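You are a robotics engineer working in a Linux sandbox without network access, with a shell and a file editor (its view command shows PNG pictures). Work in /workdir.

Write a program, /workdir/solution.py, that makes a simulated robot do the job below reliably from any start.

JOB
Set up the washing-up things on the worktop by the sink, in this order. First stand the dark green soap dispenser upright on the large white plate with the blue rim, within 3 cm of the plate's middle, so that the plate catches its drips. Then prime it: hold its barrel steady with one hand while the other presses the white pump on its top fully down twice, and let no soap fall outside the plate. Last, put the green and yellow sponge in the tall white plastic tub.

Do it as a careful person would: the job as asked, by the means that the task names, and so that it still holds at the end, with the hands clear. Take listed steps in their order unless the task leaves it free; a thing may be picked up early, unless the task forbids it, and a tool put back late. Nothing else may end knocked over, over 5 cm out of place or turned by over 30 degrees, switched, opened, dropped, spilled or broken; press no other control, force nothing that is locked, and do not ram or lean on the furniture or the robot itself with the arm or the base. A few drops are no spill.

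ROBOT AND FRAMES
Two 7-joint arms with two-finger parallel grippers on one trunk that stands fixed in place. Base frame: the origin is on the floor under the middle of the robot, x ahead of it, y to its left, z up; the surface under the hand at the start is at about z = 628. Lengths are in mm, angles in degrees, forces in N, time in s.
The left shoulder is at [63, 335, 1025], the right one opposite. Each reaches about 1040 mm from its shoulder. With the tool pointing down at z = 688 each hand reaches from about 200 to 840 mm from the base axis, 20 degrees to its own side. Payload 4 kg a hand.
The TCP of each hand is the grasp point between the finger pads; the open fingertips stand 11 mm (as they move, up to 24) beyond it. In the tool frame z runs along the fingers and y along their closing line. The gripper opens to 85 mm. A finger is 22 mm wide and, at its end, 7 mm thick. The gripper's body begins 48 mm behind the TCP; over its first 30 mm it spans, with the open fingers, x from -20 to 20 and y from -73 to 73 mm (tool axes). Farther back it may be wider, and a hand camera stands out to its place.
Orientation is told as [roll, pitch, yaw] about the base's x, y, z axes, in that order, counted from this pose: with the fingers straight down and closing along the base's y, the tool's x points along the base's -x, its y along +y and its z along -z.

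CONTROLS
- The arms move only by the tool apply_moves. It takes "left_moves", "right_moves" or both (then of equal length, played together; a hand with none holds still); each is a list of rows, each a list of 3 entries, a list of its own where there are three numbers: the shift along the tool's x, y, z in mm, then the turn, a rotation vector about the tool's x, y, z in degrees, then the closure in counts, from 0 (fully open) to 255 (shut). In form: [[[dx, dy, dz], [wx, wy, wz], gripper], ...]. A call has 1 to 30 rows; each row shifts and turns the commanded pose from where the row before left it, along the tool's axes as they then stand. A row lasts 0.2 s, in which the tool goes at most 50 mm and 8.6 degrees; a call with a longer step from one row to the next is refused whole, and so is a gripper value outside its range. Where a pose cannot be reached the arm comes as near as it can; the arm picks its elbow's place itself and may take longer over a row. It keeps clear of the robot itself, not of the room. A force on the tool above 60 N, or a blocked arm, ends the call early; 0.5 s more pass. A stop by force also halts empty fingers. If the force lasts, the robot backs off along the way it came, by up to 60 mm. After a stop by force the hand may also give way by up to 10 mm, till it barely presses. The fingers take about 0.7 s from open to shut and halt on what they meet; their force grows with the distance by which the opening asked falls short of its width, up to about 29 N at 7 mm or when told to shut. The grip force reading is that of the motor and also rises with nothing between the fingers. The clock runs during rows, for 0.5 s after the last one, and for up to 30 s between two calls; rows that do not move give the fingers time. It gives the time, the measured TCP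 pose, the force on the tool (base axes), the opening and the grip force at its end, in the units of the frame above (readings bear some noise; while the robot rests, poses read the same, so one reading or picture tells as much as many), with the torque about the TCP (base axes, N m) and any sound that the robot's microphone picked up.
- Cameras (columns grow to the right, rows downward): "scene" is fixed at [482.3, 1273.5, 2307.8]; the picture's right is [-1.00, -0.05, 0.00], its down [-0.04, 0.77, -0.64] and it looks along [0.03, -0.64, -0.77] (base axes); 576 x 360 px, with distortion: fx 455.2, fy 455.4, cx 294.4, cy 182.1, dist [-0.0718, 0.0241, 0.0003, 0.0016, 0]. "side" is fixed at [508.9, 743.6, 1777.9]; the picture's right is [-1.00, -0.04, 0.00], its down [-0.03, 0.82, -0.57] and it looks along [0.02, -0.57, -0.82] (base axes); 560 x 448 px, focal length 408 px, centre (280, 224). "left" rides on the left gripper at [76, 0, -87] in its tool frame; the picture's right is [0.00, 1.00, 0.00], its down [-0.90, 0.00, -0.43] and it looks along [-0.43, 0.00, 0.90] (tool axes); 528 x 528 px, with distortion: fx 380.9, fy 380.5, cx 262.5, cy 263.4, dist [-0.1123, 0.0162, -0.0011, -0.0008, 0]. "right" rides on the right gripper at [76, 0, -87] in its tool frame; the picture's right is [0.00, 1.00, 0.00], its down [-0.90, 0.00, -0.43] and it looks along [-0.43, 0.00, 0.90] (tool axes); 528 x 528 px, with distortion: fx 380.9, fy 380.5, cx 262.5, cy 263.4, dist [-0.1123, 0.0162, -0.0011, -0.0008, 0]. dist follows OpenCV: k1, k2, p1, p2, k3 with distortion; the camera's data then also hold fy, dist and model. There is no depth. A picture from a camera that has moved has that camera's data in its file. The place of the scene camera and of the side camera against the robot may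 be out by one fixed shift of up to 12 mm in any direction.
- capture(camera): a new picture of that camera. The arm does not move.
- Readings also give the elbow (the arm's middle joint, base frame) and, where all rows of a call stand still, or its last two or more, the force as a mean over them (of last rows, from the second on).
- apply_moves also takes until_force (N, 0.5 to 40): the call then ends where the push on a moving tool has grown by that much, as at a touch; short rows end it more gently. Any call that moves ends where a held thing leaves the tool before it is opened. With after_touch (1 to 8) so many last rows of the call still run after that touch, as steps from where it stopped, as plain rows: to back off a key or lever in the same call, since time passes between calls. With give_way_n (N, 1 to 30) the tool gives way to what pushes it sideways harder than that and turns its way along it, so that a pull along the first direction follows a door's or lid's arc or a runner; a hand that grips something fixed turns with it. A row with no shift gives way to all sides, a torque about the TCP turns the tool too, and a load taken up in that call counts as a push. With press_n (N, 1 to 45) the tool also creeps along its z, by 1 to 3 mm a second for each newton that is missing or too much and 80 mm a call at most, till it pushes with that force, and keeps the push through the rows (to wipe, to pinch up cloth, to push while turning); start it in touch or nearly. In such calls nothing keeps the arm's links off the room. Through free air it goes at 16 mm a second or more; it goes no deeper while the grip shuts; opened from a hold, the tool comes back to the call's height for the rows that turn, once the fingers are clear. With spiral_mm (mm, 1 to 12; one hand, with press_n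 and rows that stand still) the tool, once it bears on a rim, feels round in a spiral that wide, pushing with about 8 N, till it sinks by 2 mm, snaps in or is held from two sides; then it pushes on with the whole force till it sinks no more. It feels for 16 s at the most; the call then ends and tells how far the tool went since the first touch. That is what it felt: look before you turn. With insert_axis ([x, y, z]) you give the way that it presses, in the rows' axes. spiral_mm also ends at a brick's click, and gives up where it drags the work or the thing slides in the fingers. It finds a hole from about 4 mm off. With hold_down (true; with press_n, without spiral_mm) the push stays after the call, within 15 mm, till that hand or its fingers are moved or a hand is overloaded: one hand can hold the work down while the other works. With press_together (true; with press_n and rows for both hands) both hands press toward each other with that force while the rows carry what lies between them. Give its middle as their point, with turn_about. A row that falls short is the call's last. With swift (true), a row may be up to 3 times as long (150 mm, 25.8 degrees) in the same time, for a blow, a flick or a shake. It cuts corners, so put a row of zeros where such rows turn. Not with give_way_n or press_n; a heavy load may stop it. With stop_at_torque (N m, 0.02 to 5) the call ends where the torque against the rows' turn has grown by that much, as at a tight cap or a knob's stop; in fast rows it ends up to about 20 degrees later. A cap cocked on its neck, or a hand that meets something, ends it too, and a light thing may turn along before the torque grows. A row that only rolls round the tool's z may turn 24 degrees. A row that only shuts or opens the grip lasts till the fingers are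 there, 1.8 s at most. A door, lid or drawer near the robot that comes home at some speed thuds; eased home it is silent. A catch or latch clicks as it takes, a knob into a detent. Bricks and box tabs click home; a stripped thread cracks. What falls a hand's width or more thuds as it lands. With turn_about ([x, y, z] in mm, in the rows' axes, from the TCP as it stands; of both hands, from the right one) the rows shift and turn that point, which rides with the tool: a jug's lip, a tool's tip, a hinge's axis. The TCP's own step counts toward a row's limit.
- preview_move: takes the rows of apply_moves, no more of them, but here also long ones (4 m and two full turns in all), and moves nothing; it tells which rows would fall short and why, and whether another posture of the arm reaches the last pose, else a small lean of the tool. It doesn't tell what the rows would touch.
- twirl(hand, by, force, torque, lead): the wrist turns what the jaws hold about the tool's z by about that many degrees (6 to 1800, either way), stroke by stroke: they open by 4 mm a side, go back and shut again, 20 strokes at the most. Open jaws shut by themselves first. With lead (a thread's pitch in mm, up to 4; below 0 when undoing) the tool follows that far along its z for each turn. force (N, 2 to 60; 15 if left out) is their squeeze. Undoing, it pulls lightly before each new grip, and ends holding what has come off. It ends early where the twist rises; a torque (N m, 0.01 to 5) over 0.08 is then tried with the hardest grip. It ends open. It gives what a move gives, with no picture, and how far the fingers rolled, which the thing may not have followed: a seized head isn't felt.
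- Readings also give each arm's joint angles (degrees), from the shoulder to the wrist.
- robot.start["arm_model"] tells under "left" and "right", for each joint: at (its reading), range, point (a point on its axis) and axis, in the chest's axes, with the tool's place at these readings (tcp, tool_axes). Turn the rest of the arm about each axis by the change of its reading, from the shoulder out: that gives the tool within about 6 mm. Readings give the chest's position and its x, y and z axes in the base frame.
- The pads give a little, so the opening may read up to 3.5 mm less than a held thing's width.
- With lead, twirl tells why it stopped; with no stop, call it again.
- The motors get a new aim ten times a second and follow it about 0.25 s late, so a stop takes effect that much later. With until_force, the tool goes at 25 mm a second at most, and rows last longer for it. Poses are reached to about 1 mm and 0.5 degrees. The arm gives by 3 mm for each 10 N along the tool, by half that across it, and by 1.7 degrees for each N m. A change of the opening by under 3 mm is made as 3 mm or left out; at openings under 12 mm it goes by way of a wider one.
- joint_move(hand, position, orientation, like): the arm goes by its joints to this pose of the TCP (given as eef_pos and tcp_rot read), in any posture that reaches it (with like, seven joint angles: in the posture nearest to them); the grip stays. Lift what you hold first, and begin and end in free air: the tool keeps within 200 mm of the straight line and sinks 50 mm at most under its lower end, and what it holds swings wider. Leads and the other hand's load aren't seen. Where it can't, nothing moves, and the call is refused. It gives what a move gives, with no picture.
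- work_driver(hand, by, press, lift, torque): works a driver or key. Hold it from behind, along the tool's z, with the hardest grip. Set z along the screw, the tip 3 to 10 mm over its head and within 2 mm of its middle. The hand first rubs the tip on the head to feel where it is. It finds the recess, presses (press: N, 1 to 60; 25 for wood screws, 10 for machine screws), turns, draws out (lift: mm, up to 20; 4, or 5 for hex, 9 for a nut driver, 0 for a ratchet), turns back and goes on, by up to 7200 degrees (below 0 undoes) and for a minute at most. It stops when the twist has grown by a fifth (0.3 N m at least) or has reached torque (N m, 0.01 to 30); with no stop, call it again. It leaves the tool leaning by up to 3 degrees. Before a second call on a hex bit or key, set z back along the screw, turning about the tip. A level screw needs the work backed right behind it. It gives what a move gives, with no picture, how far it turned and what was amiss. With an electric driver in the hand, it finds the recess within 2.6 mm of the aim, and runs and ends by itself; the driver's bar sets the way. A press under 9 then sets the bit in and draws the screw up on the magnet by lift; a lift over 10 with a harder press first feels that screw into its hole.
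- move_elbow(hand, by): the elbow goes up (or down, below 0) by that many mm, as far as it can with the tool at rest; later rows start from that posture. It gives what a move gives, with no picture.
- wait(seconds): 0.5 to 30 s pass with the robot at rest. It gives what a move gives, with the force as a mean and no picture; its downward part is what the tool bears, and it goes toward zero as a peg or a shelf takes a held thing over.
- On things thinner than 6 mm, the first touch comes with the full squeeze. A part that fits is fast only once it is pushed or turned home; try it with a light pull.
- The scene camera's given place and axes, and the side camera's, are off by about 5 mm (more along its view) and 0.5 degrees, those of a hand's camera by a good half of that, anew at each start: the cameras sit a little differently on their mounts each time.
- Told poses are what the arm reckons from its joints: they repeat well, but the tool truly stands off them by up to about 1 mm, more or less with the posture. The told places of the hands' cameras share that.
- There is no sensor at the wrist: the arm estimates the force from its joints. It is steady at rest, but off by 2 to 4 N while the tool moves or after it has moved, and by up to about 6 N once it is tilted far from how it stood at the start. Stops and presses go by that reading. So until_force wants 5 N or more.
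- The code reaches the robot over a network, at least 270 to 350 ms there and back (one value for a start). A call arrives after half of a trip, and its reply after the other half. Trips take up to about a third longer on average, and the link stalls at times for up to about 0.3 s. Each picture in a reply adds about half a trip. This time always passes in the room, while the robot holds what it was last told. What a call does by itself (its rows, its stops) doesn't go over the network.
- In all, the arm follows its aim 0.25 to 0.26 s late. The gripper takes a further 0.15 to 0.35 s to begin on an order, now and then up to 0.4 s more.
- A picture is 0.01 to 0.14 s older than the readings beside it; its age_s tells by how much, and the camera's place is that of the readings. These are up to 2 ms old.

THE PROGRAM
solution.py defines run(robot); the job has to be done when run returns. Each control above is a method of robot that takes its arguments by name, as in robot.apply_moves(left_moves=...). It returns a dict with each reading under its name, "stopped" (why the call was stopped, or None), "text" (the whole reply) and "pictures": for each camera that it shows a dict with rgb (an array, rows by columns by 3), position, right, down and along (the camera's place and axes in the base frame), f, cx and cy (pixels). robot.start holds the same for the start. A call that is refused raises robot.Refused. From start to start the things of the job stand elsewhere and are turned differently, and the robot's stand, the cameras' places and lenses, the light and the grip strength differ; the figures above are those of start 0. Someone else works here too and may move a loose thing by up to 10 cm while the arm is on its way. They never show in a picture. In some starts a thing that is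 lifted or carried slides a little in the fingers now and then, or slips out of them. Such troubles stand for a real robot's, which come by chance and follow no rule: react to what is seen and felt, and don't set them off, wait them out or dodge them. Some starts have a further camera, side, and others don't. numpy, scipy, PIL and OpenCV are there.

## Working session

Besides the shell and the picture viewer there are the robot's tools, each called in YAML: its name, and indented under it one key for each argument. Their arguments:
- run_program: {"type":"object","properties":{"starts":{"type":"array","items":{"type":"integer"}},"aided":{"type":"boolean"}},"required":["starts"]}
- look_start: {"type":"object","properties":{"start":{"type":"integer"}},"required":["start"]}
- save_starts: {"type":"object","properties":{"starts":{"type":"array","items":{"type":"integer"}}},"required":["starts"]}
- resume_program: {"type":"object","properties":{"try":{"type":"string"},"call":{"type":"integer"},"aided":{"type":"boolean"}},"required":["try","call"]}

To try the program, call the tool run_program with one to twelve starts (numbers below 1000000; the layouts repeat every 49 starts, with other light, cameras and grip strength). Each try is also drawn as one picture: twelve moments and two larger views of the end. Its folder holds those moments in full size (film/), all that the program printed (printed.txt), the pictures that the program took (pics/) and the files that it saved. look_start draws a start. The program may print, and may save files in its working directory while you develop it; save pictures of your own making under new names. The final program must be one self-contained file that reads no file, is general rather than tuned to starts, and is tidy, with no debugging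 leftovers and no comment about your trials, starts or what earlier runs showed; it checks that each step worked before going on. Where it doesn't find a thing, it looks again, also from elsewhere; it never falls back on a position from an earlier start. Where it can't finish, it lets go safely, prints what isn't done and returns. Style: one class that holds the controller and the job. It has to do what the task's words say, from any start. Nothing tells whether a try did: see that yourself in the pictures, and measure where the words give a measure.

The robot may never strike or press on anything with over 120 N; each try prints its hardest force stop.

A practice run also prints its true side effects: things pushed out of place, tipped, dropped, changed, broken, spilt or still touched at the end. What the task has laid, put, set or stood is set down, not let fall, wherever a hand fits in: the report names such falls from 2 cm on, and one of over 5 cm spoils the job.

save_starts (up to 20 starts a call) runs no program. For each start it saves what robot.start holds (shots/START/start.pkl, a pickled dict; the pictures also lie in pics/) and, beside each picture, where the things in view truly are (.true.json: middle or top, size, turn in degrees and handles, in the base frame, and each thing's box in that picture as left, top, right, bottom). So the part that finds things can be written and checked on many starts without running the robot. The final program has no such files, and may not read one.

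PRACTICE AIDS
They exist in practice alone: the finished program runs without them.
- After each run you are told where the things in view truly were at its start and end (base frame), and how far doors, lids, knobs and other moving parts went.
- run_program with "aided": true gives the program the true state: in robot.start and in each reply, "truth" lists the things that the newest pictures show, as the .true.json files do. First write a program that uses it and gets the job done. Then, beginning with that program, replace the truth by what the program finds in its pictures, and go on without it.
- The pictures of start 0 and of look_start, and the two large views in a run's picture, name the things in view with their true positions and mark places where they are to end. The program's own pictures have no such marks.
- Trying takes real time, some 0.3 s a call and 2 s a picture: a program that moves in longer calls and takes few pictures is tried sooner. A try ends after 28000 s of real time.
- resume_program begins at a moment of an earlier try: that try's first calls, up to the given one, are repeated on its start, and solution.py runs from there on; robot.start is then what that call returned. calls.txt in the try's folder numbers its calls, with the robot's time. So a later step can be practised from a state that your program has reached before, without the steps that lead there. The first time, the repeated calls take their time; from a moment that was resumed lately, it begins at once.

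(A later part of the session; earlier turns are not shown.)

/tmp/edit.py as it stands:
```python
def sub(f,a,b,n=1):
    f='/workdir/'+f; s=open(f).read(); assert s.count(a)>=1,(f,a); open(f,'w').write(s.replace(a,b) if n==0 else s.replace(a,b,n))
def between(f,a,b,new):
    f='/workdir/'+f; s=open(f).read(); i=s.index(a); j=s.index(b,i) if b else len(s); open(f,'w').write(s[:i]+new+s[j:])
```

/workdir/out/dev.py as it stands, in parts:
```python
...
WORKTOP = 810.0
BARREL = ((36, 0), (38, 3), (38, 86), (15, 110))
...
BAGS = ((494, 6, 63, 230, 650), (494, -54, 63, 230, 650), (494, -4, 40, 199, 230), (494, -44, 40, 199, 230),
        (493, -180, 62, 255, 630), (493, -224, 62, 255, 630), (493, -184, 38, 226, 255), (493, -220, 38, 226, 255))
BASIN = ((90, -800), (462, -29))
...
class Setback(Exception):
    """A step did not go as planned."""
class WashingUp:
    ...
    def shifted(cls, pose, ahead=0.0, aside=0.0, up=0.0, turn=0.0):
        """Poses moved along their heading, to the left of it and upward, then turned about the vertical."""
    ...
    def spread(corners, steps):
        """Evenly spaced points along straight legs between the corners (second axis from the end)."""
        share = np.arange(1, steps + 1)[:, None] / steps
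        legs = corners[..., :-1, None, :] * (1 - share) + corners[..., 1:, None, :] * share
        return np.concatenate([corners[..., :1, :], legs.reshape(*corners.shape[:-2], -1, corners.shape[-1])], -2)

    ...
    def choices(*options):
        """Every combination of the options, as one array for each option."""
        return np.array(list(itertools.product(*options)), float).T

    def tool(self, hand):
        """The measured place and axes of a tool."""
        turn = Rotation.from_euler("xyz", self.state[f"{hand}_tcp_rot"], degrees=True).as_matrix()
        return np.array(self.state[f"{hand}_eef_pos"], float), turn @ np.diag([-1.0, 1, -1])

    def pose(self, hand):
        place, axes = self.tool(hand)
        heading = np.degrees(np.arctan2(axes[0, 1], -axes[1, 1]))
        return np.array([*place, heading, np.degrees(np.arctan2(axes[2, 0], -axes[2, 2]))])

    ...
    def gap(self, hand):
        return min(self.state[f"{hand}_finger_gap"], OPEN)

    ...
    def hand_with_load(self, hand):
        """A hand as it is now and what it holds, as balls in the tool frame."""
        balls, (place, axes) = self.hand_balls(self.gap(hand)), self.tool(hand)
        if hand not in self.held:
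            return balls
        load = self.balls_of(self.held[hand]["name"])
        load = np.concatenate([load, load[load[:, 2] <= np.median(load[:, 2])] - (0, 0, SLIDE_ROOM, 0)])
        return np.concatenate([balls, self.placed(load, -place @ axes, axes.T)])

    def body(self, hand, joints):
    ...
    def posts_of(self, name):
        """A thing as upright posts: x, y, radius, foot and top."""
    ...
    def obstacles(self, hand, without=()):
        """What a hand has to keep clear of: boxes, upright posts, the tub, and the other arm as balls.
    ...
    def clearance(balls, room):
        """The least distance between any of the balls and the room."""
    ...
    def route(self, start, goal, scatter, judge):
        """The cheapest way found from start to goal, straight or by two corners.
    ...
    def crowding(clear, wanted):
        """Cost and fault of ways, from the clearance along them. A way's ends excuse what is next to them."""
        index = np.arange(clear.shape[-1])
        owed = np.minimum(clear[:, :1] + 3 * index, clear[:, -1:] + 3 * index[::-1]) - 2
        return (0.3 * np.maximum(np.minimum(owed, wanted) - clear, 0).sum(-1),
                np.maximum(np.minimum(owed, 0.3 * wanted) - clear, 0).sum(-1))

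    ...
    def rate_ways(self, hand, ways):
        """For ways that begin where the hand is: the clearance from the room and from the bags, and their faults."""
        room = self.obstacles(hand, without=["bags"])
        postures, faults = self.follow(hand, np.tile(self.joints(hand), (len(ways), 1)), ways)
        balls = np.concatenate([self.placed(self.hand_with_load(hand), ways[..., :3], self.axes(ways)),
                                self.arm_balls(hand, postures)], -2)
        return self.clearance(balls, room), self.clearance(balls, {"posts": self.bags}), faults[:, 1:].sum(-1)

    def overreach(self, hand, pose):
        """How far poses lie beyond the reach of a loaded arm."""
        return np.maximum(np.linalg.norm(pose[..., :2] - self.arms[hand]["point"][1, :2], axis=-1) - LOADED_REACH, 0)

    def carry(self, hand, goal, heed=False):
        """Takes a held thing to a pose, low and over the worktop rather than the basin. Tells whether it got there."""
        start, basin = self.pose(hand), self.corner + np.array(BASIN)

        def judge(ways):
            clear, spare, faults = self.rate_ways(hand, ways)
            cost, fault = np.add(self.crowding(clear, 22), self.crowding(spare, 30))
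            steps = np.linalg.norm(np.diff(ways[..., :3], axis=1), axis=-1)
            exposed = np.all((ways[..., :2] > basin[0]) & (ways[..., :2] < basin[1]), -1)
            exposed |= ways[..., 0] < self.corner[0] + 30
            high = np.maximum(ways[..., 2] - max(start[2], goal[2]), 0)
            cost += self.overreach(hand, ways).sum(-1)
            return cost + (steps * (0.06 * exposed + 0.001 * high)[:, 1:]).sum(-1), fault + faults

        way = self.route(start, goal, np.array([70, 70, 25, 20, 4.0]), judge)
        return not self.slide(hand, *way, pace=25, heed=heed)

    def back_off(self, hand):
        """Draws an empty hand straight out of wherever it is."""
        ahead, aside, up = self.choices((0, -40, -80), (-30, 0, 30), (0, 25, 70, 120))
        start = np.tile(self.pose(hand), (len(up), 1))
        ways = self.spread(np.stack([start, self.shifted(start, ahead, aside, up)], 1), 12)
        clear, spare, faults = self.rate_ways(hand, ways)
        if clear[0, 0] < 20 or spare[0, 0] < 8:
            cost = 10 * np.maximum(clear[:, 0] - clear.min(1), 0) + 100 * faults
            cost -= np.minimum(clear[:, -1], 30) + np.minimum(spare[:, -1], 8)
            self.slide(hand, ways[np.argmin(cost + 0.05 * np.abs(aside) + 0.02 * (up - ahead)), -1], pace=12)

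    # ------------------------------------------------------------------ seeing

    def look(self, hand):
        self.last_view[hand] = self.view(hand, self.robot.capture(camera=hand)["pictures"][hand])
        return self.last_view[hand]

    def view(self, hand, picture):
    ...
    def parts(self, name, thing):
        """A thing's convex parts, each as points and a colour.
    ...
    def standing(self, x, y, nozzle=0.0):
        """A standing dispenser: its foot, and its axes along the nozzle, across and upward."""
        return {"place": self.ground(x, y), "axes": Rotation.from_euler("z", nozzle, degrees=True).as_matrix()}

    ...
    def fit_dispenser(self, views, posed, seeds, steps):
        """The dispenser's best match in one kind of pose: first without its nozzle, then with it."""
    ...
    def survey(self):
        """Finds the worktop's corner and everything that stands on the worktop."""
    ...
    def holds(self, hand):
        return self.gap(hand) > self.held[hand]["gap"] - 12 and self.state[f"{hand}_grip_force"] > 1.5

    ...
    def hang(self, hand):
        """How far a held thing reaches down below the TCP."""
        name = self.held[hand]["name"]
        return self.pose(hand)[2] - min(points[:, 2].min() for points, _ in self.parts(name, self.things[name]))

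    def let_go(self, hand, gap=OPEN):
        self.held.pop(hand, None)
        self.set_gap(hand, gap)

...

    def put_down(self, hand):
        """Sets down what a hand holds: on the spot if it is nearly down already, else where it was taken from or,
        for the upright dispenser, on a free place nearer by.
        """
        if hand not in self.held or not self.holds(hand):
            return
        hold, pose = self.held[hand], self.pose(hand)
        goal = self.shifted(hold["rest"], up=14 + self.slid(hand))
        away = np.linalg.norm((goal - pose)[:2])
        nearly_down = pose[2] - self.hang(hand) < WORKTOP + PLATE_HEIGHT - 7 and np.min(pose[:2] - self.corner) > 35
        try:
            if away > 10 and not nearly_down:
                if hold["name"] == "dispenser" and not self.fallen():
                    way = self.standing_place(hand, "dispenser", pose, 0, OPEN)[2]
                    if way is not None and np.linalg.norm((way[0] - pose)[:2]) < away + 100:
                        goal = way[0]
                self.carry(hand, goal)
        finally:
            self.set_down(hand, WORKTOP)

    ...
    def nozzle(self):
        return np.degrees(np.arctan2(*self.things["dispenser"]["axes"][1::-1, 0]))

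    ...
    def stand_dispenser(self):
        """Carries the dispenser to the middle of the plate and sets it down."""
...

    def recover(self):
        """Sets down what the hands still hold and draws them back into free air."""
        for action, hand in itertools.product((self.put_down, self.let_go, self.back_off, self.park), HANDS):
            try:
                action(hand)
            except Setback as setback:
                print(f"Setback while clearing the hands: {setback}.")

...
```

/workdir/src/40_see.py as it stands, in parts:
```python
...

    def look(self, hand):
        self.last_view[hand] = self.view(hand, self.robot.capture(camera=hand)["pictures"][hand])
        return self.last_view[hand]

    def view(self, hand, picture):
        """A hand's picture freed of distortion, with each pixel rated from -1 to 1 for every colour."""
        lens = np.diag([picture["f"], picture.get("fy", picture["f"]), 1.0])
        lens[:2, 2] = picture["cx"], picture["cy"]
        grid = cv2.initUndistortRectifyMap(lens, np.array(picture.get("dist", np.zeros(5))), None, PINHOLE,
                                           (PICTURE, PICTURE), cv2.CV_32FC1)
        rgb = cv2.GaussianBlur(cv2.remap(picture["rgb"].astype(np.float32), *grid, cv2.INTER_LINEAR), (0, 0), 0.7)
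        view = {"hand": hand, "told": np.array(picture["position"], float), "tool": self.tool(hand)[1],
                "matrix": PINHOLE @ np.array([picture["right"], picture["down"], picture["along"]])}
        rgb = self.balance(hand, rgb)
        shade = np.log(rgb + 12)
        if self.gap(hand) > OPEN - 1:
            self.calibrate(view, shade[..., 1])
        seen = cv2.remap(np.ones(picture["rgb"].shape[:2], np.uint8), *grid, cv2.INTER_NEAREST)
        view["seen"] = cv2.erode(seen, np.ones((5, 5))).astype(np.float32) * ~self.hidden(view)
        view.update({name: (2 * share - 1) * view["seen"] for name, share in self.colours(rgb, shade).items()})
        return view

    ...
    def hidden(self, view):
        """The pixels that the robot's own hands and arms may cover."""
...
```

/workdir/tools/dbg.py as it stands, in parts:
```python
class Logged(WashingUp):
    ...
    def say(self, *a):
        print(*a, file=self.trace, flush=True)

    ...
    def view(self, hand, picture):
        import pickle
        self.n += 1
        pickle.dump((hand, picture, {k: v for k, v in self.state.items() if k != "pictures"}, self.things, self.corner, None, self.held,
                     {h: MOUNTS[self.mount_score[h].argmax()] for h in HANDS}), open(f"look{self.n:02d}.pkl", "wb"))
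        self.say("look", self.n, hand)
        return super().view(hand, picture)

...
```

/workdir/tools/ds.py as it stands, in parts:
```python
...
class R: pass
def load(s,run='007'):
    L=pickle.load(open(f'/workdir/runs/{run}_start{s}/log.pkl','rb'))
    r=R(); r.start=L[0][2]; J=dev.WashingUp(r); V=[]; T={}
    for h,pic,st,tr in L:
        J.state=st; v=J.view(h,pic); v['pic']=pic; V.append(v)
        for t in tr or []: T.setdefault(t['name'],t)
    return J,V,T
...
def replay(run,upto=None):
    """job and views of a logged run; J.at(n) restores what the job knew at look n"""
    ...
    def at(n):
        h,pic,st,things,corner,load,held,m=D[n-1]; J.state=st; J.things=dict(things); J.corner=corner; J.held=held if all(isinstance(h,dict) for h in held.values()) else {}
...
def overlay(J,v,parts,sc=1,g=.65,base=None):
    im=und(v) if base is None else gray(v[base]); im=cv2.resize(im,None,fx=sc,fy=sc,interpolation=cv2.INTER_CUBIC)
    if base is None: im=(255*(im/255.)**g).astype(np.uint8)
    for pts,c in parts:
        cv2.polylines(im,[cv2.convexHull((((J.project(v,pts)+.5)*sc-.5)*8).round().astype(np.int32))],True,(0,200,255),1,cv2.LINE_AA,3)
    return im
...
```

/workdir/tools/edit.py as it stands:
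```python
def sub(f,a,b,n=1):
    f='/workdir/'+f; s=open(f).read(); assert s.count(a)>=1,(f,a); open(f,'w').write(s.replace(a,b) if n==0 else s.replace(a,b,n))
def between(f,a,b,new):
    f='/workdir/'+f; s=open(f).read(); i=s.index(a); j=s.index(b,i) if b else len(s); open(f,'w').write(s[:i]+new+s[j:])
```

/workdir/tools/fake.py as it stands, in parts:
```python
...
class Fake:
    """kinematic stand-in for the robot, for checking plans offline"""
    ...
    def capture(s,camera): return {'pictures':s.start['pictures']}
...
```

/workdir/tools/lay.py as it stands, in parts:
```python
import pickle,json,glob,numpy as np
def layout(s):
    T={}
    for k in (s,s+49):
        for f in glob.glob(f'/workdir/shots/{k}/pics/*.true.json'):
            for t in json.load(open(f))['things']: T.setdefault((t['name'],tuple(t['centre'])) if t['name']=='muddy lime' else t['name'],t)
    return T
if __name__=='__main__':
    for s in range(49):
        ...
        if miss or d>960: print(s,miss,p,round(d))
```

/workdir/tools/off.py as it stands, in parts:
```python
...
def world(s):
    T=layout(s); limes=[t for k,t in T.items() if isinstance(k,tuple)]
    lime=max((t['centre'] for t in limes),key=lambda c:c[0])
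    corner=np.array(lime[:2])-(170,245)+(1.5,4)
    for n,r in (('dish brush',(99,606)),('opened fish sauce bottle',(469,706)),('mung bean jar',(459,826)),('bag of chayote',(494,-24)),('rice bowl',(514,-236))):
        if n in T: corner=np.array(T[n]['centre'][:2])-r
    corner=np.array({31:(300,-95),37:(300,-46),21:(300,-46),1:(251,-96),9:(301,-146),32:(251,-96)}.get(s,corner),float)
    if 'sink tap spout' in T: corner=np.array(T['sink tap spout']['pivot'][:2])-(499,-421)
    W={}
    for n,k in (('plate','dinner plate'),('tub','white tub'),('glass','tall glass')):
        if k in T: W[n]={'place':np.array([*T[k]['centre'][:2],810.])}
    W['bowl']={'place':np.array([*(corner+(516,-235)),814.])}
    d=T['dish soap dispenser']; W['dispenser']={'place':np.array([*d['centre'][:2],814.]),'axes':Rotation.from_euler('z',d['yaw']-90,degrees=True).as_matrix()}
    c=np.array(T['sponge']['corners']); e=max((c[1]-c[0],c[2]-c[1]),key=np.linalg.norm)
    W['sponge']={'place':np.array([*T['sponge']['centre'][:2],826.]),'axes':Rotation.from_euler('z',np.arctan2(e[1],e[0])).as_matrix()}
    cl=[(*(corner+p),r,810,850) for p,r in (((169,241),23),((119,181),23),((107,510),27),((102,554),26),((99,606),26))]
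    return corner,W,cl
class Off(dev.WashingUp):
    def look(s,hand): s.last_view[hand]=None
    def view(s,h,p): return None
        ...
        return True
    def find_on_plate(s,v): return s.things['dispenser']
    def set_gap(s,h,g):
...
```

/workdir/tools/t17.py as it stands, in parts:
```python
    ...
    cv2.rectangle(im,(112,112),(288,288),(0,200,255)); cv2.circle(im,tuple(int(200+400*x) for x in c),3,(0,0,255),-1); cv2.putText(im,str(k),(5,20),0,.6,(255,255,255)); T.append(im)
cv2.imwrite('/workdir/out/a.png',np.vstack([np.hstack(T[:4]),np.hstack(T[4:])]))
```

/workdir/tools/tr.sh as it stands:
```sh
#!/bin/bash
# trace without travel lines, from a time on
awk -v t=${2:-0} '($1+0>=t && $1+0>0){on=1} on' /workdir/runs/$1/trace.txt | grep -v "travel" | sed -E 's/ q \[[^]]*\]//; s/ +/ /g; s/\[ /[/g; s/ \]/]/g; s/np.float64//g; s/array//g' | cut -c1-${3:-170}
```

```bash
cd /workdir && cp out/dev.py out/dev_old.py && cd tools && cat > e.py <<'E'
from edit import *
between('src/30_move.py','    def carry(self',None,'''    def carry(self, hand, goal, heed=False):
        """Takes a held thing to a pose, low and where a fall would do the least harm. Tells whether it got there."""
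        start, basin = self.pose(hand), self.corner + np.array(BASIN)
        loose = {"posts": self.obstacles(hand, ["plate", "bags"])["posts"]}

        def judge(ways):
            clear, spare, faults = self.rate_ways(hand, ways)
            cost, fault = np.add(self.crowding(clear, 22), self.crowding(spare, 30))
            steps = np.linalg.norm(np.diff(ways[..., :3], axis=1), axis=-1)
            exposed = np.all((ways[..., :2] > basin[0]) & (ways[..., :2] < basin[1]), -1)
            exposed |= ways[..., 0] < self.corner[0] + 30
            landed = ways[..., None, :4] * (1, 1, 0, 0) + (0, 0, WORKTOP + 20, BARREL[1][0])
            risk = 0.1 * exposed + 0.003 * np.clip(35 - self.clearance(landed, loose), 0, 70)
            risk += 0.001 * np.maximum(ways[..., 2] - max(start[2], goal[2]), 0)
            return cost + self.overreach(hand, ways).sum(-1) + (steps * risk[:, 1:]).sum(-1), fault + faults

        way = self.route(start, goal, np.array([70, 70, 25, 20, 4.0]), judge)
        return not self.slide(hand, *way, pace=16, heed=heed)

    def back_off(self, hand):
        """Draws an empty hand straight out of wherever it is, after a step sideways if it would catch otherwise."""
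        dodge, ahead, aside, up = self.choices((0, -12, 12, -24, 24), (0, -40, -80, -120), (-30, 0, 30),
                                               (0, 25, 70, 120))
        start = np.tile(self.pose(hand), (len(up), 1))
        corners = np.stack([start, self.shifted(start, 0, dodge), self.shifted(start, ahead, dodge + aside, up)], 1)
        ways = self.spread(corners, 16)
        clear, spare, faults = self.rate_ways(hand, ways)
        if clear[0, 0] < 20 or spare[0, 0] < 8:
            steps = np.linalg.norm(np.diff(ways[..., :3], axis=1), axis=-1)
            cost = 10 * np.maximum(np.minimum(clear[:, 0], 10) - clear.min(1), 0) + 100 * faults
            cost += (steps * (0.02 + 0.03 * np.maximum(8 - clear[:, 1:], 0))).sum(1) + 0.05 * np.abs([dodge, aside]).sum(0)
            cost -= np.minimum(clear[:, -1], 30) + np.minimum(spare[:, -1], 8)
            self.slide(hand, *corners[cost.argmin(), 1:], pace=10)
''')
sub('src/50_job.py','''        if hand not in self.held or not self.holds(hand):
            return
        hold, pose''','''        if hand not in self.held or not self.holds(hand):
            return
        hold, pose''')
E
python e.py && cd .. && tools/build.sh "" out/dev.py && cat > tools/t19.py <<'E'
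"""lanes of the dispenser's carry, offline"""
import sys; sys.path.insert(0,'/workdir/tools')
import importlib,numpy as np
sys.path.insert(0,'/workdir/out')
if sys.argv[1]=='old': sys.modules['dev']=importlib.import_module('dev_old')
from off import *
from multiprocessing import Pool
class L(Off):
    def slide(s,h,*c,**k):
        if k.get('heed'):
            w=s.spread(np.array(c),40); R=s.obstacles(h,['plate','bags','glass','bowl','sponge'])
            land=w[:,None,:4]*(1,1,0,0)+(0,0,830,38); b=s.corner+np.array(dev.BASIN); st=np.linalg.norm(np.diff(w[:,:3],axis=0),axis=1)
            ex=np.all((w[:,:2]>b[0])&(w[:,:2]<b[1]),-1)
            cl=s.clearance(land,{'posts':s.clutter}); sp=s.clearance(land,{'posts':s.posts_of('sponge')})
            s.stat=(cl.min(),st[cl[1:]<10].sum(),st[sp[1:]<5].sum(),st[ex[1:]].sum(),w[:,2].max()-810-s.hang(h),s.rate_ways(h,w[None])[0][0,15:-5].min(),st.sum())
        return super().slide(h,*c,**k)
def one(k):
    r=Fake(k%60); J=L(r); r.job=J; J.W=world(k); J.log=[]
    J.find_on_plate=lambda v: J.things['dispenser']
    try: J.survey(); J.stand_dispenser()
    except dev.Setback as e: print(k,e)
    return getattr(J,'stat',[np.nan]*7)
with Pool(2) as P: A=np.array(P.map(one,range(49)))
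np.save(f'/workdir/out/lanes_{sys.argv[1]}.npy',A)
print('lime clear, mm over lime, mm over sponge, mm over basin, top height, room clear, length'); print(np.nanpercentile(A,[0,10,50,90,100],axis=0)); print(np.nanmean(A,0), (A[:,1]>0).sum(), (A[:,2]>0).sum())
E
export OMP_NUM_THREADS=1 OPENBLAS_NUM_THREADS=1; time python tools/t19.py old; python tools/t19.py new
```

```text
multiprocessing.pool.RemoteTraceback: 
"""
Traceback (most recent call last):
  File "/workdir/tools/t19.py", line 20, in one
    try: J.survey(); J.stand_dispenser()
                     ~~~~~~~~~~~~~~~~~^^
  File "/workdir/out/dev_old.py", line 1284, in stand_dispenser
    self.grip_barrel(way, posture)
    ~~~~~~~~~~~~~~~~^^^^^^^^^^^^^^
  File "/workdir/out/dev_old.py", line 1181, in grip_barrel
    score, spot = self.fit([view], lambda x, y: self.parts("dispenser", self.standing(x, y))[:3],
                  ~~~~~~~~^^^^^^^^^^^^^^^^^^^^^^^^^^^^^^^^^^^^^^^^^^^^^^^^^^^^^^^^^^^^^^^^^^^^^^^
  File "/workdir/out/dev_old.py", line 747, in fit
    for _, best in sorted(((self.match(views, model(*seed)), tuple(seed)) for seed in seeds), reverse=True)[:12]:
                   ~~~~~~^^^^^^^^^^^^^^^^^^^^^^^^^^^^^^^^^^^^^^^^^^^^^^^^^^^^^^^^^^^^^^^^^^^^^^^^^^^^^^^^^^
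  File "/workdir/out/dev_old.py", line 747, in <genexpr>
    for _, best in sorted(((self.match(views, model(*seed)), tuple(seed)) for seed in seeds), reverse=True)[:12]:
                            ~~~~~~~~~~^^^^^^^^^^^^^^^^^^^^^
  File "/workdir/out/dev_old.py", line 734, in match
    patch, window = self.paint(view, parts)
                    ~~~~~~~~~~^^^^^^^^^^^^^
  File "/workdir/out/dev_old.py", line 720, in paint
    spots = [np.clip(self.project(view, points), -2000, 2000) for points, _ in parts]
                     ~~~~~~~~~~~~^^^^^^^^^^^^^^
  File "/workdir/out/dev_old.py", line 684, in project
    spots = (points - self.eye(view)) @ view["matrix"].T
                      ~~~~~~~~^^^^^^
  File "/workdir/out/dev_old.py", line 681, in eye
    return view["told"] + view["tool"] @ MOUNTS[self.mount_score[view["hand"]].argmax()]
           ~~~~^^^^^^^^
TypeError: 'NoneType' object is not subscriptable
"""

The above exception was the direct cause of the following exception:

Traceback (most recent call last):
  File "/workdir/tools/t19.py", line 23, in <module>
    with Pool(2) as P: A=np.array(P.map(one,range(49)))
                                  ~~~~~^^^^^^^^^^^^^^^
TypeError: 'NoneType' object is not subscriptable

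real	0m6.477s
user	0m10.339s
sys	0m0.582s
multiprocessing.pool.RemoteTraceback: 
"""
Traceback (most recent call last):
  File "/workdir/tools/t19.py", line 20, in one
    try: J.survey(); J.stand_dispenser()
                     ~~~~~~~~~~~~~~~~~^^
  File "/workdir/out/dev.py", line 1290, in stand_dispenser
    self.grip_barrel(way, posture)
    ~~~~~~~~~~~~~~~~^^^^^^^^^^^^^^
  File "/workdir/out/dev.py", line 1187, in grip_barrel
    score, spot = self.fit([view], lambda x, y: self.parts("dispenser", self.standing(x, y))[:3],
                  ~~~~~~~~^^^^^^^^^^^^^^^^^^^^^^^^^^^^^^^^^^^^^^^^^^^^^^^^^^^^^^^^^^^^^^^^^^^^^^^
  File "/workdir/out/dev.py", line 753, in fit
    for _, best in sorted(((self.match(views, model(*seed)), tuple(seed)) for seed in seeds), reverse=True)[:12]:
                   ~~~~~~^^^^^^^^^^^^^^^^^^^^^^^^^^^^^^^^^^^^^^^^^^^^^^^^^^^^^^^^^^^^^^^^^^^^^^^^^^^^^^^^^^
  File "/workdir/out/dev.py", line 753, in <genexpr>
    for _, best in sorted(((self.match(views, model(*seed)), tuple(seed)) for seed in seeds), reverse=True)[:12]:
                            ~~~~~~~~~~^^^^^^^^^^^^^^^^^^^^^
  File "/workdir/out/dev.py", line 740, in match
    patch, window = self.paint(view, parts)
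                    ~~~~~~~~~~^^^^^^^^^^^^^
  File "/workdir/out/dev.py", line 726, in paint
    spots = [np.clip(self.project(view, points), -2000, 2000) for points, _ in parts]
                     ~~~~~~~~~~~~^^^^^^^^^^^^^^
  File "/workdir/out/dev.py", line 690, in project
    spots = (points - self.eye(view)) @ view["matrix"].T
                      ~~~~~~~~^^^^^^
  File "/workdir/out/dev.py", line 687, in eye
    return view["told"] + view["tool"] @ MOUNTS[self.mount_score[view["hand"]].argmax()]
           ~~~~^^^^^^^^
TypeError: 'NoneType' object is not subscriptable
"""

The above exception was the direct cause of the following exception:

Traceback (most recent call last):
  File "/workdir/tools/t19.py", line 23, in <module>
    with Pool(2) as P: A=np.array(P.map(one,range(49)))
                                  ~~~~~^^^^^^^^^^^^^^^
TypeError: 'NoneType' object is not subscriptable
```

```bash
cd /workdir && sed -i "s/^    def find_on_plate(s,v): return s.things\['dispenser'\]/&\n    def fit(s,v,m,seeds,st): return 1.0,np.array(seeds[0])/" tools/off.py && export OMP_NUM_THREADS=1 OPENBLAS_NUM_THREADS=1; time python tools/t19.py old 2>&1 | tail -12; python tools/t19.py new 2>&1 | tail -12
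```

```text
lime clear, mm over lime, mm over sponge, mm over basin, top height, room clear, length
[[-56.   0.   0.   0.  54.   7. 514.]
 [ 22.   0.   0.   0.  63.  11. 592.]
 [ 58.   0.   0.   0.  69.  12. 655.]
 [121.   4.  29. 208.  77.  13. 840.]
 [158. 172. 206. 412. 120.  14. 918.]]
[ 64.  10.  18.  61.  70.  12. 677.] 5 5
lime clear, mm over lime, mm over sponge, mm over basin, top height, room clear, length
[[-39.   0.   0.   0.  49.   7. 520.]
 [  6.   0.   0.   0.  63.  11. 591.]
 [ 57.   0.   0.   8.  70.  12. 663.]
 [121.  42.   0. 206.  76.  13. 848.]
 [166. 126. 230. 406. 120.  13. 914.]]
[ 63.  10.  13.  64.  70.  12. 684.] 6 4
real	1m16.607s
user	2m11.514s
sys	0m2.126s
```

```bash
cd /workdir && python - <<'E'
import numpy as np
np.set_printoptions(precision=0,suppress=True,linewidth=150)
o=np.load('out/lanes_old.npy'); n=np.load('out/lanes_new.npy')
for k in range(49):
    if o[k,1:3].any() or n[k,1:3].any() or n[k,3]>150: print(k,o[k],n[k])
import sys; sys.path.insert(0,'tools')
from lay import layout
for k in range(49):
    T=layout(k); L=[np.array(t['centre'][:2]) for kk,t in T.items() if isinstance(kk,tuple)]
    if 'sink tap spout' in T:
        c=np.array(T['sink tap spout']['pivot'][:2])-(499,-421); print(k,[l-c for l in L],np.array(T['tall glass']['centre'][:2])-c if 'tall glass' in T else '',end=' | ')
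E
cat > tools/t20.py <<'E'
import sys; sys.path[:0]=['/workdir/tools','/workdir/out']
from off import *
import cv2
from multiprocessing import Pool
class L(Off):
    def slide(s,h,*c,**k):
        if k.get('heed'):
            w=s.spread(np.array(c),12); im=np.full((400,400,3),255,np.uint8)
            P=lambda p:(int(250-(p[1]-s.corner[1])*.4),int(320-(p[0]-s.corner[0])*.4))
            R=s.obstacles(h,['bags'])
            for x,y,r,*_ in R['posts']+[(*t[:2],57) for t in R['tubs']]: cv2.circle(im,P((x,y)),int(r*.4),(0,0,0))
            b=s.corner+np.array(dev.BASIN); cv2.rectangle(im,P(b[0]),P(b[1]),(200,100,0)); cv2.line(im,(0,320),(400,320),(0,0,0))
            for p in w[::3]:
                cv2.circle(im,P(p),15,(0,0,255)); cv2.line(im,P(p),P(s.shifted(p,-200)),(0,160,0)); cv2.putText(im,f'{p[2]-810-s.hang(h):.0f}',P(p),0,.35,(200,0,0))
            s.im=im
        return super().slide(h,*c,**k)
def one(k):
    r=Fake(k%60); J=L(r); r.job=J; J.W=world(k); J.log=[]
    J.survey(); J.stand_dispenser(); cv2.putText(J.im,str(k),(5,20),0,.6,(0,0,0)); return J.im
with Pool(2) as P: A=P.map(one,list(map(int,sys.argv[1:])))
A+=[A[0]*0]*(-len(A)%4)
cv2.imwrite('/workdir/out/a.png',np.vstack([np.hstack(A[i:i+4]) for i in range(0,len(A),4)]))
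E
```

```text
1 [-56. 149.   0. 230.  77.  13. 918.] [-39. 126.   0. 241.  70.  12. 914.]
2 [  2.  65.   0. 191.  69.   7. 599.] [  1.  70.   0. 192.  70.   7. 600.]
5 [ 40.   0.   0. 412.  54.  10. 884.] [ 37.   0.   0. 406.  49.   9. 879.]
7 [  9.  19.   0. 214.  69.  12. 776.] [  7.  35.   0. 209.  67.  12. 765.]
8 [ -1.  73. 147.  88.  78.  14. 840.] [-15. 107.  99.  87.  88.  12. 833.]
11 [143.   0.   0. 206. 120.  13. 856.] [143.   0.   0. 203. 120.  12. 848.]
12 [ 65.   0. 178.   0.  75.  13. 684.] [ 70.   0. 173.   0.  78.  13. 686.]
20 [ 63.   0. 156.   0.  80.  12. 596.] [ 68.   0. 154.   0.  77.  13. 592.]
28 [ 40.   0.   0. 174.  65.  12. 613.] [ 38.   0.   0. 190.  61.  11. 628.]
29 [ 33.   0. 206.  25.  77.  13. 680.] [-16.  73. 230. 111.  75.  13. 747.]
31 [ 42.   0.   0. 206.  74.  13. 669.] [ 52.   0.   0. 205.  72.  13. 662.]
32 [ 55.   0.   0. 170.  69.  12. 514.] [ 56.   0.   0. 187.  71.  13. 529.]
37 [ 65.   0. 187.  59.  76.  12. 749.] [ 77.   0.   0.  58.  63.  11. 856.]
40 [-50. 172.   0. 243.  76.  12. 901.] [  0.  73.   0. 227.  75.  12. 858.]
46 [ 64.   0.   0. 382.  67.  11. 841.] [ 55.   0.   0. 380.  65.  12. 851.]
0 [array([119., 295.]), array([169., 355.])] [399. 264.] | 2 [array([128., 156.]), array([78., 96.])] [358.  65.] | 3 [array([169., 231.]), array([119., 171.])]  | 4 [array([169., 272.]), array([119., 212.])] [399. 181.] | 5 [array([119., 181.]), array([169., 241.])] [399. 150.] | 6 [array([169., 297.]), array([119., 237.])] [399. 206.] | 7 [array([142., 156.]), array([92., 96.])] [372.  65.] | 8 [array([169., 216.]), array([119., 156.])] [399. 125.] | 12 [array([119., 290.]), array([169., 350.])] [399. 259.] | 13 [array([119., 208.]), array([169., 268.])] [399. 177.] | 14 [array([169., 269.]), array([119., 209.])] [399. 178.] |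 16 [array([169., 192.]), array([119., 132.])]  | 17 [array([169., 292.]), array([119., 232.])] [399. 201.] | 18 [array([169., 267.]), array([119., 207.])] [399. 176.] | 19 [array([169., 233.]), array([119., 173.])]  | 20 [array([169., 285.]), array([119., 225.])] [399. 194.] | 22 [array([119., 287.]), array([169., 347.])]  | 23 [array([169., 317.]), array([119., 257.])]  | 24 [array([119., 185.]), array([169., 245.])]  | 26 [array([131., 156.]), array([81., 96.])]  | 33 [array([169., 281.]), array([119., 221.])] [399. 190.] | 34 [array([119., 216.]), array([169., 276.])]  | 35 [array([169., 262.]), array([119., 202.])]  | 36 [array([119., 198.]), array([169., 258.])]  | 37 [array([119., 238.]), array([169., 298.])]  | 38 [array([169., 260.]), array([119., 200.])]  | 39 [array([119., 185.]), array([169., 245.])]  | 40 [array([119., 284.]), array([169., 344.])] [399. 253.] | 41 [array([169., 273.]), array([119., 213.])] [399. 182.] | 44 [array([169., 290.]), array([119., 230.])]  | 45 [array([119., 146.]), array([169., 206.])]  | 46 [array([121., 156.]), array([71., 96.])] [351.  65.] | 47 [array([119., 296.]), array([169., 356.])]  | 48 [array([119., 243.]), array([169., 303.])]  | 
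```

```bash
cd /workdir && python - <<'E'
import sys; sys.path.insert(0,'tools')
from edit import *
sub('tools/off.py',"""    cl=[(*(corner+p),r,810,850) for p,r in (((169,241),23),((119,181),23),((107,510),27),((102,554),26),((99,606),26))]
""","""    l=np.array(lime[:2]) if len(limes)>1 or 'glass' not in W else W['glass']['place'][:2]+(-230,91)
    W.setdefault('glass',{'place':np.array([*(l-(-230,91)),810.])})
    cl=[(*(corner+p),r,810,850) for p,r in ((l-corner,23),(l-corner-(50,60),23),((107,510),27),((102,554),26),((99,606),26))]
""")
E
export OMP_NUM_THREADS=1 OPENBLAS_NUM_THREADS=1; python tools/t19.py old 2>&1 | tail -7; python tools/t19.py new 2>&1 | tail -7;  python - <<'E'
import numpy as np,os
np.set_printoptions(precision=0,suppress=True,linewidth=150)
o=np.load('out/lanes_old.npy'); n=np.load('out/lanes_new.npy'); K=[]
for k in range(49):
    if o[k,1:3].any() or n[k,1:3].any(): print(k,o[k],n[k]); K.append(str(k))
os.system('python tools/t20.py '+' '.join(K[:12]))
E
```

```text
lime clear, mm over lime, mm over sponge, mm over basin, top height, room clear, length
[[ -6.   0.   0.   0.  54.   9. 514.]
 [ 13.   0.   0.   0.  64.  11. 610.]
 [ 44.   0.   0.  13.  69.  12. 689.]
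 [ 67.   0. 161. 211.  78.  13. 834.]
 [ 91.  95. 200. 412.  91.  14. 919.]]
[ 43.   6.  27.  81.  70.  12. 704.] 4 8
lime clear, mm over lime, mm over sponge, mm over basin, top height, room clear, length
[[-22.   0.   0.   0.  49.   9. 517.]
 [ 17.   0.   0.   0.  60.  11. 612.]
 [ 46.   0.   0.  19.  69.  12. 696.]
 [ 67.   0. 149. 214.  78.  13. 825.]
 [ 91. 103. 221. 406.  91.  13. 921.]]
[ 43.   7.  24.  84.  70.  12. 709.] 4 8
1 [ -6.  95.   0. 228.  70.  12. 900.] [ 13.   0.   0. 250.  73.  13. 921.]
8 [  2.  67. 166.  95.  85.  14. 846.] [-14. 103. 103.  91.  86.   9. 819.]
11 [ -2.  81.   0. 359.  71.  13. 919.] [ -0.  76.   0. 357.  73.  13. 910.]
12 [ 63.   0. 178.   0.  75.  13. 684.] [ 67.   0. 170.   0.  78.  13. 686.]
20 [ 58.   0. 163.   0.  82.  11. 599.] [ 67.   0. 149.   0.  77.  12. 593.]
26 [  5.  40.   0. 211.  69.  12. 787.] [ 34.   0.   0. 215.  71.  13. 773.]
27 [ 91.   0. 150.  80.  91.   9. 695.] [ 91.   0. 150.  80.  91.   9. 695.]
29 [ 37.   0. 200.  50.  78.  13. 682.] [-22.  86. 221. 124.  75.  13. 766.]
37 [ 13.   0. 177.  55.  76.  13. 756.] [ -8.  96.  88.  62.  78.  12. 772.]
39 [ 21.   0. 152.   0.  76.  13. 723.] [ 18.   0. 153.   0.  73.  13. 738.]
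48 [ 39.   0. 160.   0.  76.  13. 608.] [ 54.   0. 156.   0.  75.  13. 612.]
```

View /workdir/out/a.png

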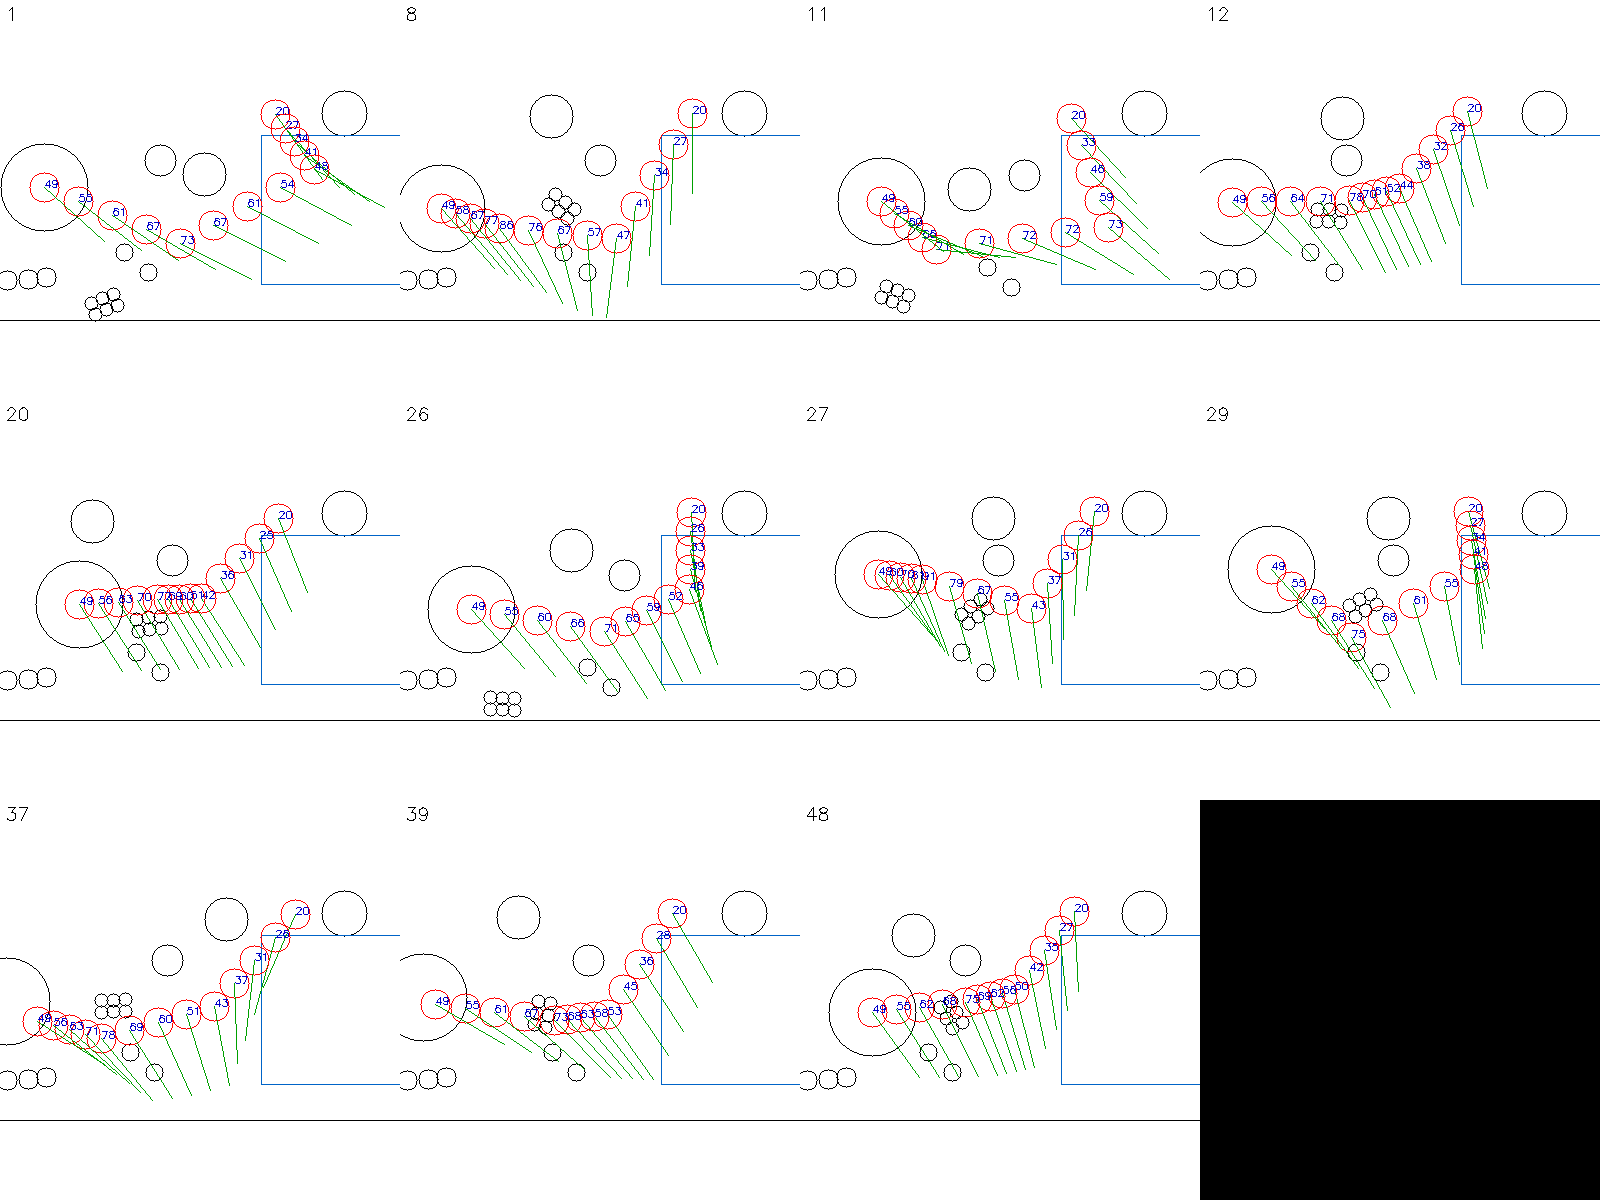

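```bash
cd /workdir/tools && cat > e.py <<'E'
from edit import *
sub('src/30_move.py','self.obstacles(hand, ["plate", "bags"])["posts"]}','self.obstacles(hand, ["plate", "sponge", "bags"])["posts"]}')
sub('src/50_job.py','''        if hand not in self.held or not self.holds(hand):
            return
        hold, pose''','''        if hand not in self.held:
            return
        if not self.holds(hand):
            self.find_dropped(hand)
            return
        hold, pose''')
sub('src/50_job.py','''    def put_down(self, hand):
''','''    def find_dropped(self, hand):
        """Opens a hand that has lost its load and sees whether the dispenser has landed between the fingers."""
        name, place = self.held[hand]["name"], self.pose(hand)[:2]
        self.let_go(hand)
        if name == "dispenser":
            seeds = place + self.choices(*[np.arange(-70, 71, 10)] * 2).T
            score, best = self.fit_dispenser([self.look(hand)], self.standing, seeds, (2, 2))
            if score > 0.47:
                self.things[name] = self.standing(*best)

    def put_down(self, hand):
''')
E
python e.py; cd ..; cat > tools/mkres.py <<'E'
"""harness that takes up a try at a real drop: mkres.py layout nozzle"""
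import sys,pickle,base64; sys.path.insert(0,'/workdir/tools')
from off import *
k=int(sys.argv[1]); S=pickle.load(open('/workdir/shots/0/start.pkl','rb'))
blob=base64.b64encode(pickle.dumps((world(k),S['arm_model'],S['chest axes'],S['chest position']))).decode()
open('/workdir/tools/dbg_res.py','w').write(open('/workdir/tools/dbg.py').read().split('def run(robot)')[0]+f'''
def run(robot):
    import pickle, base64
    (corner, W, clutter), model, axes, place = pickle.loads(base64.b64decode("{blob}"))
    robot.start.setdefault("arm_model", model); robot.start.setdefault("chest axes", axes); robot.start.setdefault("chest position", place)
    J = Logged(robot)
    J.corner, J.things, J.clutter, J.fetched = corner, W, clutter, True
    J.bags = list(np.add(BAGS, (*corner, 0, 810, 810)))
    J.asked_gap["right"] = 0
    p, A = J.tool("right")
    t = J.things["dispenser"] = {{**J.standing(0, 0, {sys.argv[2]}), "place": p - (0, 0, 66)}}
    J.held["right"] = {{"name": "dispenser", "gap": 73.5, "checked": 73.1, "rest": J.pose("right"), "offset": (t["place"] - p) @ A, "turn": A.T @ t["axes"], "slip": np.zeros(3)}}
    print(J.pose("right"), J.gap("right"), J.state["right_grip_force"])
    try:
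        raise Setback("dropped")
    except Setback:
        J.recover()
''')
E
python - <<'E'
import sys; sys.path.insert(0,'/workdir/tools')
from edit import *
sub('tools/dbg.py','''    def recover(self):''','''    def find_dropped(self, hand):
        self.scores = []
        super().find_dropped(hand)
        self.say("  dropped", self.scores, self.things["dispenser"]["place"], round(self.nozzle()))

    def recover(self):''')
E
python tools/mkres.py 26 185 && tools/build.sh tools/dbg_res.py && tools/build.sh "" out/dev.py
```

```text
(no output)
```

resume_program:
  try: "032_start1055"
  call: 52

```text
start 1055: the program ran to its end; ended at 154 s after 9 calls; force stops 0; side effects: muddy lime was pushed out of place; picture: runs/037_start1055/film.png
truly, at the start (base frame, mm): dish soap dispenser middle [771.0, -149.0, 875.0], turned -114.0 degrees; dinner plate middle [528.0, 401.0, 824.0], turned -80.0 degrees; soap pump middle [762.0, -145.0, 965.0], slid to -0.0 (shut 0.0, open 14.0); sponge middle [291.0, 323.0, 826.0]; white tub middle [675.0, 150.0, 875.0], turned 178.0 degrees; sink tap spout middle [692.0, -512.0, 1154.0], turned to 0.0 degrees (shut 0.0, open 60.0); muddy lime middle [382.0, 110.0, 829.0], turned -90.0 degrees; muddy lime middle [332.0, 50.0, 828.0], turned -90.0 degrees; tall glass middle [612.0, 19.0, 868.0], turned -90.0 degrees
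truly, at the end (base frame, mm): dish soap dispenser middle [341.0, 153.0, 871.0], turned -126.0 degrees; dinner plate middle [528.0, 401.0, 824.0], turned -80.0 degrees; soap pump middle [333.0, 159.0, 961.0], slid to -0.0 (shut 0.0, open 14.0); sponge middle [291.0, 323.0, 826.0]; white tub middle [675.0, 150.0, 875.0], turned 178.0 degrees; dish brush middle [350.0, 560.0, 830.0], turned -85.0 degrees; muddy lime middle [344.0, 79.0, 829.0], turned -29.0 degrees; sink tap spout middle [692.0, -512.0, 1154.0], turned to 0.0 degrees (shut 0.0, open 60.0); muddy lime middle [330.0, 44.0, 828.0], turned -86.0 degrees; bag of lemons middle [744.0, -248.0, 1236.0], turned -90.0 degrees
truly, parts that move: soap pump slides from 0 (shut) to 14 (open) mm: -0 at the start, -0 to -0 on the way, -0 at the end; sink tap spout turns from 0 (shut) to 60 (open) degrees: 0 at the start, 0 to 0 on the way, 0 at the end; sink tap lever turns from 0 (shut) to 40 (open) degrees: -0 at the start, -0 to -0 on the way, -0 at the end; top window-side drawer slides from 0 (shut) to 360 (open) mm: -0 at the start, -0 to -0 on the way, -0 at the end
[450.5 166.  936.6  38.5  70.8] 24.4 7.0
```

```bash
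cd /workdir && tools/tr.sh 037_start1055 0 200; ls runs/037_start1055; cat > tools/t21.py <<'E'
import sys; sys.path.insert(0,'/workdir/tools')
from ds import *
T=[]
for a in sys.argv[1:]:
    run,n=a.split(':'); n=int(n); J,V=replay(run,n); J.at(n); v=V[n]; h=v['hand']; place=J.pose(h)[:2]
    seeds=place+J.choices(*[np.arange(-70,71,10)]*2).T
    t=time.time(); score,best=J.fit_dispenser([v],J.standing,seeds,(2,2)); print(a,J.pose(h),score,best,round(time.time()-t,1))
    P=J.parts('dispenser',J.standing(*best)) if best is not None else []
    T.append(np.vstack([overlay(J,v,P),overlay(J,v,P,base='white'),overlay(J,v,P,base='bottle')]))
cv2.imwrite('/workdir/out/a.png',cv2.resize(np.hstack(T),None,fx=.55,fy=.55,interpolation=cv2.INTER_AREA))
E
python tools/t21.py 037_start1055:1
```

```text
133.6 find_dropped/let_go/set_gap r [450.3 166.2 936.6 38.5 70.8] F [-2.7, -1.3, -4.4] g 85.2 0.0 
look 1 right
 dropped [0.32, 0.31] [450.5 166. 870.6] -175
136.3 recover/let_go/set_gap l [475.3 393.8 1146.6 7.7 15.3] F [0.8, 1.1, 1.4] g 85.2 0.0 
137.5 recover/let_go/set_gap r [450.2 166.2 936.5 38.5 70.8] F [-2.9, -1.3, -4.1] g 85.2 0.0 
141.1 recover/back_off/slide r [388.2 116.4 937. 38.5 70.9] F [-3.7, -1.2, -2.6] g 85.2 0.1 
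calls.txt
film
film.png
look01.pkl
pics
printed.txt
solution.py
trace.txt
037_start1055:1 [450.3 166.2 936.6  38.5  70.8] 0.31013383499801717 [415.2 167.9 131.8] 0.9
```

View /workdir/out/a.png

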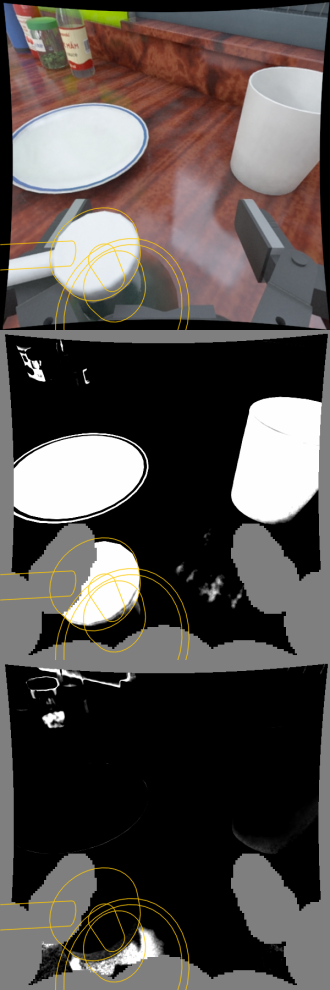

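```bash
cd /workdir/tools && cat > e.py <<'E'
from edit import *
sub('src/40_see.py','''    def look(self, hand):
        self.last_view[hand] = self.view(hand, self.robot.capture(camera=hand)["pictures"][hand])
        return self.last_view[hand]

    def view(self, hand, picture):
        """A hand's picture freed of distortion, with each pixel rated from -1 to 1 for every colour."""
''','''    def look(self, hand, close=False):
        self.last_view[hand] = self.view(hand, self.robot.capture(camera=hand)["pictures"][hand], close)
        return self.last_view[hand]

    def view(self, hand, picture, close=False):
        """A hand's picture freed of distortion, with each pixel rated from -1 to 1 for every colour.

        The robot itself is left out, except in a close view, which is for things in front of the fingers.
        """
''')
sub('src/40_see.py',"* ~self.hidden(view)","* (close or ~self.hidden(view))")
sub('src/50_job.py','''self.fit_dispenser([self.look(hand)], self.standing, seeds, (2, 2))
            if score > 0.47:''','''self.fit_dispenser([self.look(hand, close=True)], self.standing, seeds, (2, 2))
            if score > 0.3:''')
sub('tools/dbg.py','def view(self, hand, picture):','def view(self, hand, picture, close=False):')
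sub('tools/dbg.py','return super().view(hand, picture)','return super().view(hand, picture, close)')
sub('tools/off.py','def look(s,hand):','def look(s,hand,close=False):')
E
python e.py; cd ..; python - <<'E'
s=open('/workdir/tools/dbg.py').read().split('def run(robot)')[0]+'''
class Dropper(Logged):
    """lets the dispenser fall during carries, to practise the recovery"""
    drops, rng = 0, None

    def true(self, tag, state):
        for t in state.get("truth") or []:
            if t["name"] in ("dish soap dispenser",):
                self.say("  TRUE", tag, np.array(t["centre"]), t.get("yaw"))

    def look(self, hand, close=False):
        reply = self.robot.capture(camera=hand)
        self.last_view[hand] = self.view(hand, reply["pictures"][hand], close)
        if close or self.drops: self.true(self.n, reply)
        return self.last_view[hand]

    def call(self, control, **arguments):
        import sys
        self.rng = self.rng or np.random.default_rng(int(abs(self.robot.start["pictures"]["left"]["rgb"].sum())))
        rows = arguments.get("right_moves")
        if (rows and len(rows) >= 5 and self.drops < 3 and sys._getframe(2).f_code.co_name == "carry" and sys._getframe(3).f_code.co_name == "lower_onto_plate"
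                and self.pose("right")[1] > self.corner[1] + 20 and self.rng.random() < (0.8, 0.6, 0.6)[self.drops]):
            self.drops += 1
            rows = [list(r) for r in rows[:5]]; rows[1][2] = 0
            super().call(control, right_moves=rows)
            return "SIMULATED DROP"
        return super().call(control, **arguments)


def run(robot):
    Dropper(robot).run()
'''
open('/workdir/tools/dbg_drop.py','w').write(s)
E
tools/build.sh tools/dbg_drop.py; tools/build.sh "" out/dev.py; sed -i 's/v=V\[n\]; h=v/v=J.view(V[n]["hand"],V[n]["pic"],True)|{"pic":V[n]["pic"]}; h=v/' tools/t21.py; python tools/t21.py 037_start1055:1
```

```text
037_start1055:1 [450.3 166.2 936.6  38.5  70.8] 0.26351182617329627 [385.2 208.2  90. ] 0.7
```

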